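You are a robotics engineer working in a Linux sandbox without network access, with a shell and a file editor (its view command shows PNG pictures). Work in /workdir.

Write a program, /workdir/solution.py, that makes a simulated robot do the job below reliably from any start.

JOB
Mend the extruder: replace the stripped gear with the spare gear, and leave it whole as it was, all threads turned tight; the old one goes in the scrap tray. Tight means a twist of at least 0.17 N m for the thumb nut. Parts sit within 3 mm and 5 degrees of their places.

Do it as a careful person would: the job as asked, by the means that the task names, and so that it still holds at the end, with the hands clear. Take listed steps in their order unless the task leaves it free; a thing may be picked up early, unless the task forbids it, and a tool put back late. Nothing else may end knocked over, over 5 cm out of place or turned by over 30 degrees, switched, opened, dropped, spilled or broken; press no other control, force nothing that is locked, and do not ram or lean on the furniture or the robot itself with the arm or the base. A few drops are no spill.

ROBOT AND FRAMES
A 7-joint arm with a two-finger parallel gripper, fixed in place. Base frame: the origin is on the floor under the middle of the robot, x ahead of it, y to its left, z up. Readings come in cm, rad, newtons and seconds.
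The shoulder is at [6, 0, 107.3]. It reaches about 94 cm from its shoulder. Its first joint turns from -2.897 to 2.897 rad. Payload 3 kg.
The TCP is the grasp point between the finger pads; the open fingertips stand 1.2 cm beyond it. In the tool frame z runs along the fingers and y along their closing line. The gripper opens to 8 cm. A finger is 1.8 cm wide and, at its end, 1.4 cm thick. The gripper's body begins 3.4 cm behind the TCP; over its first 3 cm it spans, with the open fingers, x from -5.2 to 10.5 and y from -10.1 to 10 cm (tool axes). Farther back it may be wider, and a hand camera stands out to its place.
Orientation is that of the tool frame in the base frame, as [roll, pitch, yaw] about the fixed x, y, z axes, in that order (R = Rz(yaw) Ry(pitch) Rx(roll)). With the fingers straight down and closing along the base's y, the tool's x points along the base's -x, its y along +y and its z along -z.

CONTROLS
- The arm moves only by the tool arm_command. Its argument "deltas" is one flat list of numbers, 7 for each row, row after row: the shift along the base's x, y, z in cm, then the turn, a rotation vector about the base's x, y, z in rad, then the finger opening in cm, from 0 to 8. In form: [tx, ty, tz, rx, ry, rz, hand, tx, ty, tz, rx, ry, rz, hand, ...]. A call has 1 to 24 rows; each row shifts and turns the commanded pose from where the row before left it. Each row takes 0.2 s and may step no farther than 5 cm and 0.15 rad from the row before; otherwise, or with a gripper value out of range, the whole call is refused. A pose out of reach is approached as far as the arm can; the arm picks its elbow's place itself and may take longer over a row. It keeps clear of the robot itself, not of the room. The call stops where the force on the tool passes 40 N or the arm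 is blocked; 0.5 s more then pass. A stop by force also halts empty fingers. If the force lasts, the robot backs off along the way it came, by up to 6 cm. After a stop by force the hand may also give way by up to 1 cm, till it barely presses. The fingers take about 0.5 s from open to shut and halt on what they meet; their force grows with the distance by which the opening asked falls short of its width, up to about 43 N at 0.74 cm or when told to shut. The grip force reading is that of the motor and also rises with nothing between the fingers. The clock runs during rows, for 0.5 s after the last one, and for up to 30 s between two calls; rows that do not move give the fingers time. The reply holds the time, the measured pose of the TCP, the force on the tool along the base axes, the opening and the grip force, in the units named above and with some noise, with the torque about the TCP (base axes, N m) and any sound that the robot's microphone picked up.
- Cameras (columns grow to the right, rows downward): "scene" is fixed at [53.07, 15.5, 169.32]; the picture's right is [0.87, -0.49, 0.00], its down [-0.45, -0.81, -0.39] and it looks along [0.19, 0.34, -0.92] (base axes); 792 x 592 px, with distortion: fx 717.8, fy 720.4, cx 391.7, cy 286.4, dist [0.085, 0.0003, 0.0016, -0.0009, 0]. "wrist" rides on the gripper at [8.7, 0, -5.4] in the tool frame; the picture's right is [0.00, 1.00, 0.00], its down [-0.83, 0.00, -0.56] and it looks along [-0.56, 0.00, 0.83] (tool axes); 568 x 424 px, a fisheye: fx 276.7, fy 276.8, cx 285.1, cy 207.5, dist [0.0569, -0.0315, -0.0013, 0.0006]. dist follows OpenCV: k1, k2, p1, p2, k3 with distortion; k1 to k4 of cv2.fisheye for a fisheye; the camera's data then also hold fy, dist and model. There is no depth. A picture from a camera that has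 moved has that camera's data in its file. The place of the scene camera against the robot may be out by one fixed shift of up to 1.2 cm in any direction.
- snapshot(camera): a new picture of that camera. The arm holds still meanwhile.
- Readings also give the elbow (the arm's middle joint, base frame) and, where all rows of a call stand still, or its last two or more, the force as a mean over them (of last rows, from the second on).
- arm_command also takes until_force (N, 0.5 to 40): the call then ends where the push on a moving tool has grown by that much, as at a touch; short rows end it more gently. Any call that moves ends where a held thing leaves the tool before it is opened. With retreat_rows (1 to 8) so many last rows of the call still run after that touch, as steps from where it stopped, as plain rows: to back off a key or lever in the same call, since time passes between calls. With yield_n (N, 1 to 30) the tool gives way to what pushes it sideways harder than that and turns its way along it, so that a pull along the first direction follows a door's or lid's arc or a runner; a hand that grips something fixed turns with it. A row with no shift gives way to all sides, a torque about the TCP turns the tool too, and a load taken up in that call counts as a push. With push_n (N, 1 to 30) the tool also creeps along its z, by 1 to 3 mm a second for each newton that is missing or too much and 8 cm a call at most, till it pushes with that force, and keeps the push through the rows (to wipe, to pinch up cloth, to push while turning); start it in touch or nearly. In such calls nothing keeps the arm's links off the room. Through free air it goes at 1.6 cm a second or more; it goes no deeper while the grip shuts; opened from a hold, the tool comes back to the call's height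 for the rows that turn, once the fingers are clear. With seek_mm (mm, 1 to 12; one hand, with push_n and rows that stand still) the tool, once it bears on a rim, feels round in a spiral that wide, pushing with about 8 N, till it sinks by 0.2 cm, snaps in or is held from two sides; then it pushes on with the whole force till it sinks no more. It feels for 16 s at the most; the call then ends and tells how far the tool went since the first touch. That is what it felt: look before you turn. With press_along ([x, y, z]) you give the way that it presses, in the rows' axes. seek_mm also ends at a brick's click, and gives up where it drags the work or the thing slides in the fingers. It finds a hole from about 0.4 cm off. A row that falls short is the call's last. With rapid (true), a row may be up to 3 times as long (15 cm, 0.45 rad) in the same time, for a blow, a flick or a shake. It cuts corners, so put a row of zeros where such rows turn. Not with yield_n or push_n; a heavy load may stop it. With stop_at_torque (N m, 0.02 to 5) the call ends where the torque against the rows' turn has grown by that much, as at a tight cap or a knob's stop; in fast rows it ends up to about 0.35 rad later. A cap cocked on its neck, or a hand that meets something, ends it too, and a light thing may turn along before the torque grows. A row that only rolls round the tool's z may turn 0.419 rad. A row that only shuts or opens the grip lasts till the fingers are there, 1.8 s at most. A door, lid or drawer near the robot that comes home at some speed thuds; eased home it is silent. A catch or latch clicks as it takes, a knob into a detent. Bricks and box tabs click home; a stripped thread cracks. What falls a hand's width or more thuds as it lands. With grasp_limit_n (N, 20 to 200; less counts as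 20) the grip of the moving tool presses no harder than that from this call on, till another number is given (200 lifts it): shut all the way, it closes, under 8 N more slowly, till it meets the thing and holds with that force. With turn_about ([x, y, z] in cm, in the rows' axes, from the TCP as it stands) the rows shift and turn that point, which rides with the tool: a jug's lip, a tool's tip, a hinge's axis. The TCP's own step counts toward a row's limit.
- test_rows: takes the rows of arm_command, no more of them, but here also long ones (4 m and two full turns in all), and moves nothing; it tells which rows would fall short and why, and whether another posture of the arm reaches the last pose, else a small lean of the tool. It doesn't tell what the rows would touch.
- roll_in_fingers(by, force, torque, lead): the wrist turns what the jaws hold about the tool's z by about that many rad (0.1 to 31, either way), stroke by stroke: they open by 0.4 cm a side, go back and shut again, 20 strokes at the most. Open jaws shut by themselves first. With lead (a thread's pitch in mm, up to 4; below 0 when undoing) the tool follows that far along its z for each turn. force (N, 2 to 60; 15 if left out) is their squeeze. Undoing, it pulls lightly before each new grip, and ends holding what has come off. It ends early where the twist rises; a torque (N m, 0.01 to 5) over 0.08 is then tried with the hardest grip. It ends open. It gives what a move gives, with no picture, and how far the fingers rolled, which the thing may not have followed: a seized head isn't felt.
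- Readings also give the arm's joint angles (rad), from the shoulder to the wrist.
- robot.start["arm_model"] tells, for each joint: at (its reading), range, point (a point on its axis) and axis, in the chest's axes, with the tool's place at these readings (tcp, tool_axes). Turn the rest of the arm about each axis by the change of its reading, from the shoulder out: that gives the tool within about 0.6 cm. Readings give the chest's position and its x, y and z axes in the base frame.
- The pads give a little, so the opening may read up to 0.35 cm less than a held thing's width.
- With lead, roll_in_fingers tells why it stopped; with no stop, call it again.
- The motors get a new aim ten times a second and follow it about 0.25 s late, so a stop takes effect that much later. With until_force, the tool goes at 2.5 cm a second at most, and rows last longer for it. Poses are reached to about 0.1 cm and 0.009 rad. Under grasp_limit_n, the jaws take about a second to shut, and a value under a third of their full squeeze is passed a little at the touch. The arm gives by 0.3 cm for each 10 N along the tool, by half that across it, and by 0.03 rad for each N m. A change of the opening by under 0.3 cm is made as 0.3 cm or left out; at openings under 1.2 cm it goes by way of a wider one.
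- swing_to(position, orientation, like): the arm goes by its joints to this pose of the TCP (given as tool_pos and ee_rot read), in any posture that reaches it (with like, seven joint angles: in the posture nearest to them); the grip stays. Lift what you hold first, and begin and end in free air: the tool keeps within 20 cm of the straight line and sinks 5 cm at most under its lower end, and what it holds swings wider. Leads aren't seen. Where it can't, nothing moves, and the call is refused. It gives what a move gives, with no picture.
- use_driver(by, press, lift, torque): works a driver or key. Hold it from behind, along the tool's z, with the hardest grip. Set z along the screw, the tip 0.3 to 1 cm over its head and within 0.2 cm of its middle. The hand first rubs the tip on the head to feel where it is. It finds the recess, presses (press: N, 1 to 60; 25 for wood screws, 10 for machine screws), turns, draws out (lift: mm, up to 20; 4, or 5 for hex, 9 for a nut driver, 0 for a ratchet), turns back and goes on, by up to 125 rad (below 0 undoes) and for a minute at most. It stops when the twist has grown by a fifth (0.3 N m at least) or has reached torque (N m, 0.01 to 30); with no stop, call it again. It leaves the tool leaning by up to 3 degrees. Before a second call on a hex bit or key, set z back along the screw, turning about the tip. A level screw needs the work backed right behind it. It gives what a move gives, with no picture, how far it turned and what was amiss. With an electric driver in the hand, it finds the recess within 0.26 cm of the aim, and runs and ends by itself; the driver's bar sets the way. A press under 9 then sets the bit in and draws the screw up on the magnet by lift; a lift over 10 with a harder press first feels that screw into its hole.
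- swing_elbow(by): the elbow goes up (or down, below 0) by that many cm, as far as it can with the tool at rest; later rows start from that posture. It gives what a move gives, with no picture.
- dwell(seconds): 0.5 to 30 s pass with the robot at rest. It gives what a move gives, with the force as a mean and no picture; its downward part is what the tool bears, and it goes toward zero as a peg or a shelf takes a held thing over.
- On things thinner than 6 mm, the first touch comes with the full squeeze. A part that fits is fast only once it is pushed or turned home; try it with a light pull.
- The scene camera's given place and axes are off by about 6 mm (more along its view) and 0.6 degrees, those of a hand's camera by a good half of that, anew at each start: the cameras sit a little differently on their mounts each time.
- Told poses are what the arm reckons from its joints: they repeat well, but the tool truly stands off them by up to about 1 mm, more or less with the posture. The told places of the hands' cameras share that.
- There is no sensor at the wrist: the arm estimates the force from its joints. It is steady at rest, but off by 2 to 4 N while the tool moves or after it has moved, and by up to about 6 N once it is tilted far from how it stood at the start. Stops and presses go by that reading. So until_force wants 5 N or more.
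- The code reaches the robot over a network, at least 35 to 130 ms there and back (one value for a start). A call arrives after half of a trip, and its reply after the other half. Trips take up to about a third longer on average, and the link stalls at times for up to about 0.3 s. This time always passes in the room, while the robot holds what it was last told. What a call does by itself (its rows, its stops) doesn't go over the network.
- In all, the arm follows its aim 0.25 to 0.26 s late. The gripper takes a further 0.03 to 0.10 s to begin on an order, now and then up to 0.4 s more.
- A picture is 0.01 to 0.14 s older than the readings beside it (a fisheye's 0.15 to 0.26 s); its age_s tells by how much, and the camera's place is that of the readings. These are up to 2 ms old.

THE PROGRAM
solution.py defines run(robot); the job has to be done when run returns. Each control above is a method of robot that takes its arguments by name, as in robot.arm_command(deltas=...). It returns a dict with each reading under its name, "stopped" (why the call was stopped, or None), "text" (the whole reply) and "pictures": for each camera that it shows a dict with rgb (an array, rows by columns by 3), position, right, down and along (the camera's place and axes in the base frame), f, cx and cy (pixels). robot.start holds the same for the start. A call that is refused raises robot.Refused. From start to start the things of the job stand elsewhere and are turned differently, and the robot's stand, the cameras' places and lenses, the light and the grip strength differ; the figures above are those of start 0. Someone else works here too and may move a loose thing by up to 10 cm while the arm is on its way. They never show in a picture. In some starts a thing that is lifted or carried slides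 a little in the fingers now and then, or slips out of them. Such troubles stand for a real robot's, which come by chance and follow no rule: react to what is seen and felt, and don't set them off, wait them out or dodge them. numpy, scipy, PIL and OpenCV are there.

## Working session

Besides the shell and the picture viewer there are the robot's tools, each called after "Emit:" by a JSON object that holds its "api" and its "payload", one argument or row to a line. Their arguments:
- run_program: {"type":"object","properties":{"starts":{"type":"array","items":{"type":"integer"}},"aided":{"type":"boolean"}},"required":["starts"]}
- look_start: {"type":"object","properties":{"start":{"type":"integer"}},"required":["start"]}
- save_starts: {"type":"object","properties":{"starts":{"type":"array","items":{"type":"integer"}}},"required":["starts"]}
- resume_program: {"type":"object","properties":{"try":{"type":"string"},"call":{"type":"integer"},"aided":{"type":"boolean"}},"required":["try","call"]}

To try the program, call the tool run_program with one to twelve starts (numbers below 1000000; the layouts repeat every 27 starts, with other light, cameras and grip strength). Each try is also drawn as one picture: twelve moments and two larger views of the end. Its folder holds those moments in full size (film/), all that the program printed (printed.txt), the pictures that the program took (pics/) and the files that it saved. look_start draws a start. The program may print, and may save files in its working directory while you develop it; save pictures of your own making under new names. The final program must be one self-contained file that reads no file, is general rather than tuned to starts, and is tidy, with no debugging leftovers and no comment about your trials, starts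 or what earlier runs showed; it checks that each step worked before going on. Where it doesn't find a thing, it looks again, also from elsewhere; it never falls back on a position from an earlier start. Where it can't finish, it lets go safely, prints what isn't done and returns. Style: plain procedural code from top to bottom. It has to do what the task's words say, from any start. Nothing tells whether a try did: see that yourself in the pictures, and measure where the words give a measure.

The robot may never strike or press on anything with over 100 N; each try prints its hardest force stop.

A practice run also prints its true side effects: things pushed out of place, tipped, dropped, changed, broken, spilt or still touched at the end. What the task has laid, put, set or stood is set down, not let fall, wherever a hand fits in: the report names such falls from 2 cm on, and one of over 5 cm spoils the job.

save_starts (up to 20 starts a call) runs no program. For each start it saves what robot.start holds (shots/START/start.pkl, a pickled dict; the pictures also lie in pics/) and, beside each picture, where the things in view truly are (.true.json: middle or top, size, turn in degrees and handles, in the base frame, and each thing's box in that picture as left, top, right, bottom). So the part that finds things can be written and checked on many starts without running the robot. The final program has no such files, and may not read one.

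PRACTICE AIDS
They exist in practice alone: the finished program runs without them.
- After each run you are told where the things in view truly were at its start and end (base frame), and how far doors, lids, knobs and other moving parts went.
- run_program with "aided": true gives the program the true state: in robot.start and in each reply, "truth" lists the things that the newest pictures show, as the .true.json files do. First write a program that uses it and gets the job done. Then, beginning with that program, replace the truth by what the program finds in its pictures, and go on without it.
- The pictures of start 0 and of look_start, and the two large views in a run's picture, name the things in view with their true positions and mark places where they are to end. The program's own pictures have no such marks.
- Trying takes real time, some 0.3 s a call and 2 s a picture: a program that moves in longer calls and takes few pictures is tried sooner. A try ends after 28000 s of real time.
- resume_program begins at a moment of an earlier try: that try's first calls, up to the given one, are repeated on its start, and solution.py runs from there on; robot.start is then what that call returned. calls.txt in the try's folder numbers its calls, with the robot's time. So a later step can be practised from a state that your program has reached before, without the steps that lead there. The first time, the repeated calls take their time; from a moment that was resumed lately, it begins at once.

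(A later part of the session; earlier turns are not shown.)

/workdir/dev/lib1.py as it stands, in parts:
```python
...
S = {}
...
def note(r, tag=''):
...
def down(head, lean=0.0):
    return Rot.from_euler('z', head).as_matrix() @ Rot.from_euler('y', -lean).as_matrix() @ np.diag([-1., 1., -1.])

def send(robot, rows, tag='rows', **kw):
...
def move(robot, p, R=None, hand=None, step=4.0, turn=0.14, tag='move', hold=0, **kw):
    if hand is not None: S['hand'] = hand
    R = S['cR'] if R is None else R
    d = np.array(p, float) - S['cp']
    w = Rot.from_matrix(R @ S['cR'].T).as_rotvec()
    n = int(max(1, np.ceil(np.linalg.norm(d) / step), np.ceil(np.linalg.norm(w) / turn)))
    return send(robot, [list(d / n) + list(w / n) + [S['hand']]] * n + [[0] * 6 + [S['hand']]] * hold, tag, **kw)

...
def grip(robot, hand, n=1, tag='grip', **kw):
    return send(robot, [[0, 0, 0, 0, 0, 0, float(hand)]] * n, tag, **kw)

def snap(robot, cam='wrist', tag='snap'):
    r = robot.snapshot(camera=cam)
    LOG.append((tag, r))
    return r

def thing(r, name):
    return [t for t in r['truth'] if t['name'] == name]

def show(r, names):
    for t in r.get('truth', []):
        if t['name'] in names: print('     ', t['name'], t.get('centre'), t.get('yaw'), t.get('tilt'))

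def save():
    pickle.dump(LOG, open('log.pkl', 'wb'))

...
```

```bash
cd /workdir; ls -d runs/* | tail -1; cat $(ls -d runs/* | tail -1)/printed.txt | cut -c1-170 | head -40
```

```text
runs/008_start1
start 389 [50.63, 49.63, 90.01] h2.74 F [-0.1, -1.3, 0.3] Tz 0.05 w 3.64  {'taken': ''}
grip 397 [62.16, 24.01, 78.36] h1.48 F [0.3, -0.7, 1.0] Tz 0.0 w 1.98  
      motor pinion [47.1, 51.1, 82.5] -23.0 0
      spare gear [49.9, 49.9, 87.6] -42.0 0
insert 406 [49.91, 49.91, 84.92] h-0.40 F [1.2, -1.0, 1.6] Tz 0.07 w 1.98 stopped in row 17: the force on the tool changed by as much  
      motor pinion [47.1, 51.1, 82.6] -23.0 0
      spare gear [49.9, 49.9, 83.6] -42.0 1
shift 407 [49.91, 49.95, 84.99] h-0.36 F [0.8, -0.6, 0.1] Tz 0.19 w 1.98  
insert 410 [49.93, 49.96, 83.94] h-0.36 F [0.0, -1.5, 1.8] Tz 0.03 w 1.98 stopped in row 7: the force on the tool changed by as much a 
      motor pinion [47.1, 51.1, 82.5] -19.0 0
      spare gear [49.9, 49.9, 82.6] -39.0 0
grip 410 [49.93, 49.96, 83.94] h-0.36 F [0.4, -1.3, 1.1] Tz 0.02 w 3.58  
      extruder stand [50.6, 49.6, 81.5] -23.0 0
      spare gear [49.9, 49.9, 82.6] -39.0 0
grip 422 [73.63, 26.83, 78.49] h0.83 F [0.4, -1.0, 1.0] Tz 0.14 w 5.03  
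      motor pinion [47.1, 51.1, 82.5] -19.0 0
      spare gear [49.9, 49.9, 82.6] -39.0 0
      drive gear [53.0, 48.6, 87.8] -25.0 0
insert 431 [52.97, 48.63, 84.06] h-0.41 F [0.2, -1.6, 1.3] Tz 0.01 w 5.03 stopped in row 18: the force on the tool changed by as much  
      motor pinion [47.1, 51.1, 82.5] -19.0 0
      spare gear [49.9, 49.9, 82.6] -40.0 0
      drive gear [53.0, 48.6, 82.9] -25.0 0
grip 432 [52.98, 48.63, 84.05] h-0.41 F [0.5, -1.6, 1.0] Tz 0.01 w 6.63  
      extruder stand [50.6, 49.6, 81.5] -23.0 0
      drive gear [53.0, 48.6, 82.8] -26.0 0
grip 443 [53.52, 28.59, 77.3] h0.79 F [1.0, -0.4, 0.8] Tz 0.04 w 2.13  
      motor pinion [47.1, 51.1, 82.5] -19.0 0
      spare gear [49.9, 49.9, 82.6] -40.0 0
      thrust bearing [53.0, 48.6, 86.9] -23.0 0
insert 451 [52.95, 48.64, 85.41] h-0.40 F [0.6, -1.2, 0.7] Tz 0.05 w 2.13 stopped in row 10: the force on the tool changed by as much  
      motor pinion [47.1, 51.1, 82.5] -19.0 0
      spare gear [49.9, 49.9, 82.6] -40.0 0
      thrust bearing [53.0, 48.6, 84.6] -23.0 0
grip 452 [52.95, 48.64, 85.41] h-0.40 F [0.8, -1.2, 0.2] Tz 0.06 w 3.83  
      extruder stand [50.6, 49.6, 81.5] -23.0 0
      thrust bearing [53.0, 48.6, 84.5] -23.0 0
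grip 464 [69.42, 18.39, 77.36] h0.79 F [0.0, -0.7, 0.9] Tz 0.08 w 1.35  
      motor pinion [47.1, 51.1, 82.5] -19.0 0
      spare gear [49.9, 49.9, 82.6] -40.0 0
      axle spacer [49.8, 50.0, 87.1] -23.0 0
```

```bash
cd /workdir/dev && cat > e7.py <<'E'

def run(robot):
  try:
    t0 = time.time()
    r = note(robot.start, 'start'); S['hand'] = r['grip_width']
    c = np.array([50.63, 49.62]); yaw = np.radians(-23)
    u = np.array([np.cos(yaw), np.sin(yaw)])
    az = np.radians(45)
    for k, (sgn, park) in enumerate(((-1, [43.93, 35.92]), (1, [47.4, 32.5]))):
        n = c + sgn * 6.4 * u
        head = az - np.pi / 2 if k == 0 else az
        move(robot, [*S['cp'][:2], 92])
        move(robot, [*park, 92], down(head), hand=3.8)
        move(robot, [*park, 80]); snap(robot)
        move(robot, [*park, 77.4], step=1, until_force=8)
        grip(robot, 0, grasp_limit_n=20); snap(robot)
        move(robot, [*park, 92])
        move(robot, [*n, 92], down(az + 1.3))
        move(robot, [*n, 89.0]); show(snap(robot), ['thumb nut'])
        r = move(robot, [*n, 87.5], step=0.2, until_force=5, tag='insert')
        show(snap(robot), ['thumb nut'])
        move(robot, S['cp'] - [0, 0, 0.08], tag='press')
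        for s in range(12 if k == 0 else 17):
            if s: send(robot, [[0] * 7], 'move')
            m = 7; a = 2.6 / m
            r = send(robot, [[0, 0, -a * 0.1 / 2 / np.pi, 0, 0, -a, 0]] * m + [[0] * 7] * 2, 'do', **({'stop_at_torque': 0.25} if k else {}))
            if s in (0, 1, 5, 11) or r['stopped']: show(snap(robot), ['thumb nut'])
            if r['stopped']: print(r['text']); break
            send(robot, [[0] * 6 + [3.4]], 'move')
            move(robot, S['cp'], down(az + 1.3), turn=0.4)
        if k == 0:
            for s in range(6):
                r = robot.roll_in_fingers(by=2.6, force=20, torque=0.25, lead=1.0)
                S.pop('cp'); note(r, 'roll'); S['hand'] = 3.5
                if r['stopped']: print(r['text']); break
                move(robot, S['cp'], down(az + 1.3), turn=0.4)
            show(snap(robot), ['thumb nut'])
        else:
            send(robot, [[0] * 6 + [3.4]], 'open')
        move(robot, S['cp'], down(az), turn=0.4)
        send(robot, [[0] * 6 + [3.4]] * 4, 'rest')
        grip(robot, 0, n=4, grasp_limit_n=200)
        for s in range(10):
            r = send(robot, [[0, 0, 0, 0, 0, -0.02, 0]] + [[0] * 7] * 3, 'tw')
            if r['torque'][2] > 0.55: break
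        show(snap(robot), ['thumb nut', 'extruder stand'])
        send(robot, [[0] * 6 + [3.4]] * 4, 'open')
    move(robot, [*S['cp'][:2], 92])
    print('real', time.time() - t0)
  finally:
    save()
E
cat lib1.py e7.py > ../solution.py
```

```text
(no output)
```

Emit:
{"api": "resume_program", "payload": {
  "try": "runs/008_start1",
  "call": 407,
  "aided": true
}}

```text
start 1: the program ran to its end; ended at 795 s after 177 calls; force stops 0; side effects: none; picture: runs/009_start1/film.png
truly, at the start (base frame, cm): extruder stand middle [50.6, 49.6, 81.5], turned -23.0 degrees; motor pinion middle [47.1, 51.1, 82.5], turned -23.0 degrees; spare gear middle [62.1, 24.0, 77.0], turned 65.0 degrees; drive gear middle [53.0, 48.6, 82.8], turned -23.0 degrees; gear cover middle [50.6, 49.6, 85.5], turned -23.0 degrees; thumb nut middle [44.8, 52.2, 86.6], turned -23.0 degrees; thumb nut middle [56.5, 47.1, 86.6], turned -23.0 degrees; stripped gear middle [49.9, 49.9, 82.6], turned -23.0 degrees; scrap tray top [32.5, 59.4, 76.4], turned -45.0 degrees; scrap tray middle [32.5, 59.4, 77.2], turned -45.0 degrees; orange filament spool middle [24.0, 73.5, 79.1], turned -30.0 degrees
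truly, at the end (base frame, cm): extruder stand middle [50.6, 49.6, 81.5], turned -23.0 degrees; motor pinion middle [47.1, 51.1, 82.5], turned -18.0 degrees; spare gear middle [49.9, 49.9, 82.6], turned -40.0 degrees; drive gear middle [53.0, 48.6, 82.8], turned -25.0 degrees; gear cover middle [50.6, 49.6, 85.5], turned -23.0 degrees; thumb nut middle [44.7, 52.0, 86.6], turned -77.0 degrees; thumb nut middle [56.5, 47.1, 86.6], turned -31.0 degrees; stripped gear middle [32.6, 59.5, 77.4], turned 135.0 degrees; scrap tray top [32.5, 59.4, 76.4], turned -45.0 degrees; tangled failed print middle [69.7, 47.0, 76.7], turned -45.0 degrees; bed up button middle [76.9, 49.2, 81.2], slid to -0.0 (shut 0.0, open 0.2); bed down button middle [79.2, 47.0, 81.2], slid to -0.0 (shut 0.0, open 0.2); home button middle [80.2, 52.5, 81.2], slid to -0.0 (shut 0.0, open 0.2); motors free button middle [81.4, 44.8, 81.2], slid to -0.0 (shut 0.0, open 0.2); heat button middle [82.4, 50.2, 81.2], slid to -0.0 (shut 0.0, open 0.2); extruder leaflet middle [64.3, 74.4, 89.3], turned -41.0 degrees
truly, parts that move: bed up button slides from 0 (shut) to 2 (open) mm: -0 at the start, -0 to -0 on the way, -0 at the end; bed down button slides from 0 (shut) to 2 (open) mm: -0 at the start, -0 to -0 on the way, -0 at the end; fan dial turns from -60 (shut) to 60 (open) degrees: -60 at the start, -60 to -60 on the way, -60 at the end; motors free button slides from 0 (shut) to 2 (open) mm: -0 at the start, -0 to -0 on the way, -0 at the end; stop button slides from 0 (shut) to 2 (open) mm: -0 at the start, -0 to -0 on the way, -0 at the end; file dial turns from -30 (shut) to 30 (open) degrees: -30 at the start, -30 to -30 on the way, -30 at the end; home button slides from 0 (shut) to 2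 (open) mm: -0 at the start, -0 to -0 on the way, -0 at the end; heat button slides from 0 (shut) to 2 (open) mm: -0 at the start, -0 to -0 on the way, -0 at the end
9.0 0
do 728 [56.51, 47.13, 87.62] h-0.51 F [1.0, -0.1, 1.6] Tz -0.02 w 2.29  
do 735 [56.51, 47.15, 87.52] h-0.51 F [-0.5, -1.5, 0.0] Tz 0.05 w 2.31  
do 742 [56.49, 47.12, 87.48] h-0.51 F [-0.3, -0.5, 0.7] Tz 0.02 w 2.31  
do 748 [56.47, 47.13, 87.48] h-0.51 F [-3.1, -0.3, 2.3] Tz -0.07 w 2.3  
do 755 [56.55, 47.11, 87.42] h-0.51 F [0.7, -1.2, 1.2] Tz 0.03 w 2.31  
do 761 [56.55, 47.12, 87.38] h-0.51 F [1.4, -1.2, 1.0] Tz -0.05 w 2.31  
      thumb nut [44.7, 52.0, 86.6] -77.0 0
      thumb nut [56.5, 47.1, 86.7] -158.0 0
do 768 [56.48, 47.15, 87.32] h-0.51 F [-0.1, -1.4, 1.6] Tz -0.01 w 2.33  
do 774 [56.52, 47.09, 87.3] h0.82 F [-0.3, -0.5, 1.5] Tz 0.05 w 2.33 stopped in row 5: the torque grew by the amount asked; the c 
      thumb nut [44.7, 52.0, 86.6] -77.0 0
      thumb nut [56.5, 47.1, 86.6] -20.0 0
time_s: 774.2
tool_pos: [56.52, 47.09, 87.3]
ee_rot: [3.14, -0.004, -2.323]
ft_force: [-0.3, -0.5, 1.5]
torque: [0.27, -0.05, 0.05]
grip_width: 2.33
finger_force: 20.4
joint angles: [0.583, 0.675, 0.197, 1.623, -0.161, 0.862, 0.026]
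elbow: [26.88, 15.7, 126.89]
joints allow a turn about the tool's z of: [2.618, -4.014]
chest position: [0.0, 0.01, 107.3]
chest axes: [[1.0, 0.0001, -0.0001], [-0.0001, 1.0, 0.0001], [0.0001, -0.0001, 1.0]]
stopped in row 5: the torque grew by the amount asked; the commanded pose is now the measured one
open 775 [56.53, 47.08, 87.31] h0.81 F [0.4, -1.8, 1.5] Tz 0.03 w 3.43  
rest 777 [56.53, 47.08, 87.3] h0.78 F [0.0, -1.6, 1.6] Tz 0.06 w 3.43  
grip 779 [56.52, 47.09, 87.3] h0.78 F [0.1, -1.0, 1.0] Tz 0.06 w 2.3  
tw 780 [56.52, 47.09, 87.3] h0.76 F [-0.8, -0.4, 0.6] Tz 0.0 w 2.3  
tw 782 [56.52, 47.09, 87.3] h0.74 F [0.9, -1.2, 1.2] Tz 0.16 w 2.3  
tw 783 [56.52, 47.09, 87.3] h0.73 F [0.7, -0.7, 0.7] Tz 0.16 w 2.3  
tw 784 [56.52, 47.09, 87.3] h0.70 F [0.4, -1.6, 0.8] Tz -0.05 w 2.3  
tw 786 [56.52, 47.09, 87.3] h0.68 F [0.2, -1.2, 1.1] Tz -0.02 w 2.3  
tw 787 [56.52, 47.09, 87.3] h0.67 F [0.3, -1.4, 1.5] Tz -0.07 w 2.3  
tw 788 [56.52, 47.09, 87.3] h0.64 F [0.7, -1.8, 0.3] Tz -0.09 w 2.3  
tw 790 [56.52, 47.09, 87.3] h0.63 F [0.4, -2.1, 1.3] Tz 0.0 w 2.3  
tw 791 [56.52, 47.09, 87.29] h0.60 F [-0.5, -1.0, 0.5] Tz 0.01 w 2.3  
tw 792 [56.52, 47.1, 87.29] h0.59 F [0.1, -0.5, 0.9] Tz 0.17 w 2.3  
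      extruder stand [50.6, 49.6, 81.5] -23.0 0
      thumb nut [44.7, 52.0, 86.6] -77.0 0
      thumb nut [56.5, 47.1, 86.6] -31.0 0
open 794 [56.52, 47.09, 87.3] h0.58 F [0.1, -1.0, 0.3] Tz 0.07 w 3.41  
real 734.6717236042023
```

```bash
cd /workdir; ls -d runs/* | tail -1; cat $(ls -d runs/* | tail -1)/printed.txt | cut -c1-190 | grep -v -e '^chest' -e '^elbow' -e '^joint' | head -75
```

```text
runs/009_start1
start 497 [50.66, 49.6, 91.97] h1.17 F [1.0, -0.9, 0.7] Tz 0.02 w 4.56  {'taken': ''}
grip 505 [43.9, 35.89, 77.43] h-0.79 F [1.5, -0.9, 2.0] Tz 0.06 w 2.31  
      thumb nut [44.7, 52.1, 88.3] -67.0 0
      thumb nut [47.4, 32.5, 76.7] 125.0 0
insert 515 [44.71, 52.06, 87.9] h2.08 F [0.5, -0.6, 1.8] Tz 0.05 w 2.31 stopped in row 8: the force on the tool changed by as much a 
      thumb nut [44.7, 52.1, 87.2] -67.0 0
      thumb nut [47.4, 32.5, 76.7] 125.0 0
press 516 [44.71, 52.06, 87.9] h2.08 F [0.2, -1.1, 4.0] Tz 0.05 w 2.31  
do 518 [44.72, 52.06, 87.86] h-0.52 F [0.9, -1.6, 3.7] Tz 0.1 w 2.31  
      thumb nut [44.7, 52.1, 87.1] 144.0 0
      thumb nut [47.4, 32.5, 76.7] 125.0 0
do 524 [44.73, 52.06, 87.73] h-0.52 F [-0.4, -1.0, 0.9] Tz 0.04 w 2.33  
      thumb nut [44.7, 52.1, 87.1] -6.0 0
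      thumb nut [47.4, 32.5, 76.7] 125.0 0
do 531 [44.71, 52.08, 87.69] h-0.52 F [0.8, -1.4, 0.7] Tz -0.06 w 2.34  
do 538 [44.67, 52.11, 87.69] h-0.52 F [0.4, -0.9, 0.2] Tz -0.09 w 2.34  
do 544 [44.75, 52.06, 87.62] h-0.52 F [-1.0, -0.9, 0.0] Tz -0.09 w 2.34  
do 551 [44.75, 52.09, 87.56] h-0.52 F [1.3, -1.8, 0.8] Tz -0.04 w 2.34  
      thumb nut [44.7, 52.1, 86.9] 118.0 0
      thumb nut [47.4, 32.5, 76.7] 125.0 0
do 558 [44.74, 52.08, 87.58] h-0.52 F [0.7, -1.5, 0.1] Tz -0.04 w 2.35  
do 565 [44.79, 52.06, 87.49] h-0.52 F [2.9, -2.6, 0.6] Tz 0.06 w 2.35  
do 572 [44.72, 52.1, 87.5] h-0.52 F [1.0, -0.4, -0.1] Tz -0.06 w 2.34  
do 578 [44.73, 52.07, 87.45] h-0.52 F [0.9, -2.2, 0.6] Tz 0.17 w 2.35  
do 585 [44.72, 52.09, 87.42] h-0.52 F [0.9, 0.2, 1.2] Tz 0.06 w 2.34  
do 591 [44.73, 52.09, 87.38] h-0.52 F [1.2, -1.2, 0.4] Tz 0.06 w 2.34  
      thumb nut [44.7, 52.1, 86.7] -56.0 0
      thumb nut [47.4, 32.5, 76.7] 125.0 0
roll 602 [44.72, 52.07, 87.27] h-0.52 F [0.4, -1.3, 0.9] Tz -0.01 w 3.74  {'fingers rolled': 2.601, 'strokes': 2}
roll 612 [44.71, 52.11, 87.31] h-0.51 F [0.6, -0.6, 0.0] Tz -0.03 w 3.72  {'fingers rolled': 2.601, 'strokes': 2}
roll 632 [44.74, 52.08, 87.31] h-0.68 F [0.6, -1.3, 0.9] Tz 0.19 w 3.61  {'fingers rolled': 2.601, 'strokes': 4}
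roll 648 [44.66, 52.04, 87.3] h1.46 F [0.9, -0.9, 1.4] Tz 0.12 w 3.61 the twist at the wrist rose to the torque asked for {'fingers rolled': 0.646, 'strokes': 2}
time_s: 648.4
tool_pos: [44.66, 52.04, 87.3]
ee_rot: [3.141, 0.005, -1.679]
ft_force: [0.9, -0.9, 1.4]
mean force: [0.98, -0.91, 1.37]
torque: [0.13, 0.13, 0.12]
grip_width: 3.61
finger_force: 0.1
fingers rolled: 0.646
strokes: 2
stopped: the twist at the wrist rose to the torque asked for
      thumb nut [44.7, 52.0, 86.6] -76.0 0
      thumb nut [47.4, 32.5, 76.7] 125.0 0
rest 651 [44.68, 52.04, 87.31] h0.79 F [0.9, -1.1, 0.2] Tz 0.02 w 3.31  
grip 652 [44.66, 52.05, 87.31] h0.79 F [-0.2, -2.0, 0.3] Tz 0.13 w 2.3  
tw 654 [44.66, 52.05, 87.31] h0.77 F [0.7, -1.0, 0.4] Tz 0.38 w 2.3  
tw 655 [44.66, 52.05, 87.31] h0.75 F [1.2, -2.4, 0.6] Tz 0.19 w 2.3  
tw 656 [44.66, 52.05, 87.31] h0.73 F [0.8, -1.6, 0.6] Tz 0.09 w 2.3  
tw 658 [44.66, 52.05, 87.31] h0.71 F [1.4, -1.7, 1.8] Tz 0.17 w 2.3  
tw 659 [44.66, 52.05, 87.31] h0.69 F [0.9, -1.4, 1.1] Tz -0.06 w 2.3  
tw 660 [44.66, 52.05, 87.31] h0.67 F [0.8, -1.3, 1.0] Tz 0.03 w 2.29  
tw 662 [44.66, 52.05, 87.31] h0.65 F [0.8, -1.7, 1.2] Tz 0.29 w 2.29  
tw 663 [44.66, 52.05, 87.3] h0.63 F [-0.2, -0.7, 1.4] Tz 0.27 w 2.27  
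tw 664 [44.66, 52.05, 87.3] h0.61 F [1.4, -0.5, 0.9] Tz -0.01 w 2.27  
tw 666 [44.66, 52.05, 87.3] h0.59 F [0.7, -1.2, 0.9] Tz 0.0 w 2.26  
      extruder stand [50.6, 49.6, 81.5] -22.0 0
      thumb nut [44.7, 52.0, 86.6] -77.0 0
      thumb nut [47.4, 32.5, 76.7] 125.0 0
open 668 [44.66, 52.05, 87.3] h0.59 F [0.8, -1.3, 0.8] Tz -0.13 w 3.35  
grip 675 [47.4, 32.53, 77.45] h0.79 F [-0.5, -1.5, 0.8] Tz 0.21 w 2.3  
      thumb nut [44.7, 52.0, 86.6] -77.0 0
      thumb nut [56.6, 47.1, 88.2] -161.0 0
insert 682 [56.54, 47.11, 87.94] h2.08 F [0.5, -0.9, 1.3] Tz 0.04 w 2.27 stopped in row 7: the force on the tool changed by as much a 
      thumb nut [44.7, 52.0, 86.6] -77.0 0
      thumb nut [56.5, 47.1, 87.2] -165.0 0
press 682 [56.54, 47.11, 87.94] h2.08 F [0.2, -1.4, 3.3] Tz 0.04 w 2.27  
do 685 [56.49, 47.15, 87.89] h-0.52 F [-1.5, -1.4, 3.6] Tz 0.06 w 2.27  
      thumb nut [44.7, 52.0, 86.6] -77.0 0
      thumb nut [56.5, 47.1, 87.1] 46.0 0
do 693 [56.54, 47.14, 87.79] h-0.51 F [0.7, -1.4, 2.1] Tz 0.09 w 2.29  
      thumb nut [44.7, 52.0, 86.6] -77.0 0
      thumb nut [56.5, 47.1, 87.1] -103.0 0
do 700 [56.5, 47.14, 87.72] h-0.51 F [0.8, 0.2, 0.4] Tz -0.1 w 2.29  
```

```bash
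cd /workdir/dev
cat > e8.py <<'E'

def polar(r, az, z):
    return np.array([6 + r * np.cos(az), r * np.sin(az), z])

def run(robot):
  try:
    t0 = time.time()
    r = note(robot.start, 'start'); S['hand'] = 8
    st = thing(r, 'extruder stand')[0]
    c = np.array(st['centre'][:2]); yaw = np.radians(st['yaw'])
    u = np.array([np.cos(yaw), np.sin(yaw)])
    az = np.arctan2(c[1], c[0] - 6); rs = np.hypot(c[0] - 6, c[1])
    for daz, rr, z, lean in ((0.27, 64, 101, -0.4), (0, 52, 104, -0.25), (-0.27, 64, 101, -0.4), (0, 66, 102, -0.45)):
        move(robot, polar(rr, az + daz, z), down(az + daz, lean)); snap(robot, tag='survey')
    for dh, lean, z, fw in ((0, 0, 93, 1), (-1.2, 0, 91, 0), (1.2, 0, 91, 0), (0, 0.4, 93, 0), (0, -0.3, 95, -3)):
        move(robot, polar(min(rs + fw, 78 + 15 * min(lean, 0) - 0.25 * (z - 90)), az, z), down(az + dh, lean)); r = snap(robot, tag='calib')
    c = np.array(thing(r, 'extruder stand')[0]['centre'][:2])
    n = min((c + 6.4 * u, c - 6.4 * u), key=lambda q: np.hypot(q[0] - 6, q[1]))
    def nut():
        r = snap(robot, tag='nut')
        t = min(thing(r, 'thumb nut'), key=lambda t: np.hypot(*(t['centre'][:2] - n)))
        return t['centre'], t['yaw'], thing(r, 'extruder stand')[0]['yaw']
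    move(robot, [*n, 92], down(az), hand=3.6)
    move(robot, [*n, 87.3], step=1)
    grip(robot, 0, grasp_limit_n=200)
    print(nut())
    for T in (0.1, 0.15, 0.2, 0.25, 0.3, 0.4):
        r = send(robot, [[0, 0, 0, 0, 0, 0.03, 0]] * 8, 'undo %.2f' % T, stop_at_torque=T)
        if not r['stopped']: break
    send(robot, [[0, 0, 0, 0, 0, 0.1, 0]] * 8, 'undo')
    print(nut())
    for T in (0.1, 0.15, 0.2, 0.25, 0.3, 0.35, 0.4, 0.5, 0.6):
        r = send(robot, [[0, 0, 0, 0, 0, -0.05, 0]] * 24, 'do %.2f' % T, stop_at_torque=T)
        if T in (0.2, 0.3, 0.4, 0.6): print(nut())
        if not r['stopped']: break
    grip(robot, 3.6)
    move(robot, [*n, 93])
    for name in ('spare gear', 'scrap tray'):
        t = thing(robot.start, name)
        if not t: continue
        q = np.array(t[0].get('centre', t[0].get('top')))
        a = np.arctan2(q[1], q[0] - 6); rr = min(np.hypot(q[0] - 6, q[1]), 77)
        move(robot, polar(rr, a, 93), down(a), hand=8); snap(robot, tag=name)
        move(robot, polar(rr, a, 88), down(a)); r = snap(robot, tag=name); print(q); show(r, [name])
        move(robot, polar(rr, a, 93), down(a))
    print('real', time.time() - t0, 'sim', S['r']['time_s'])
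  finally:
    save()
E
cat lib1.py e8.py > ../solution.py
```

```text
(no output)
```

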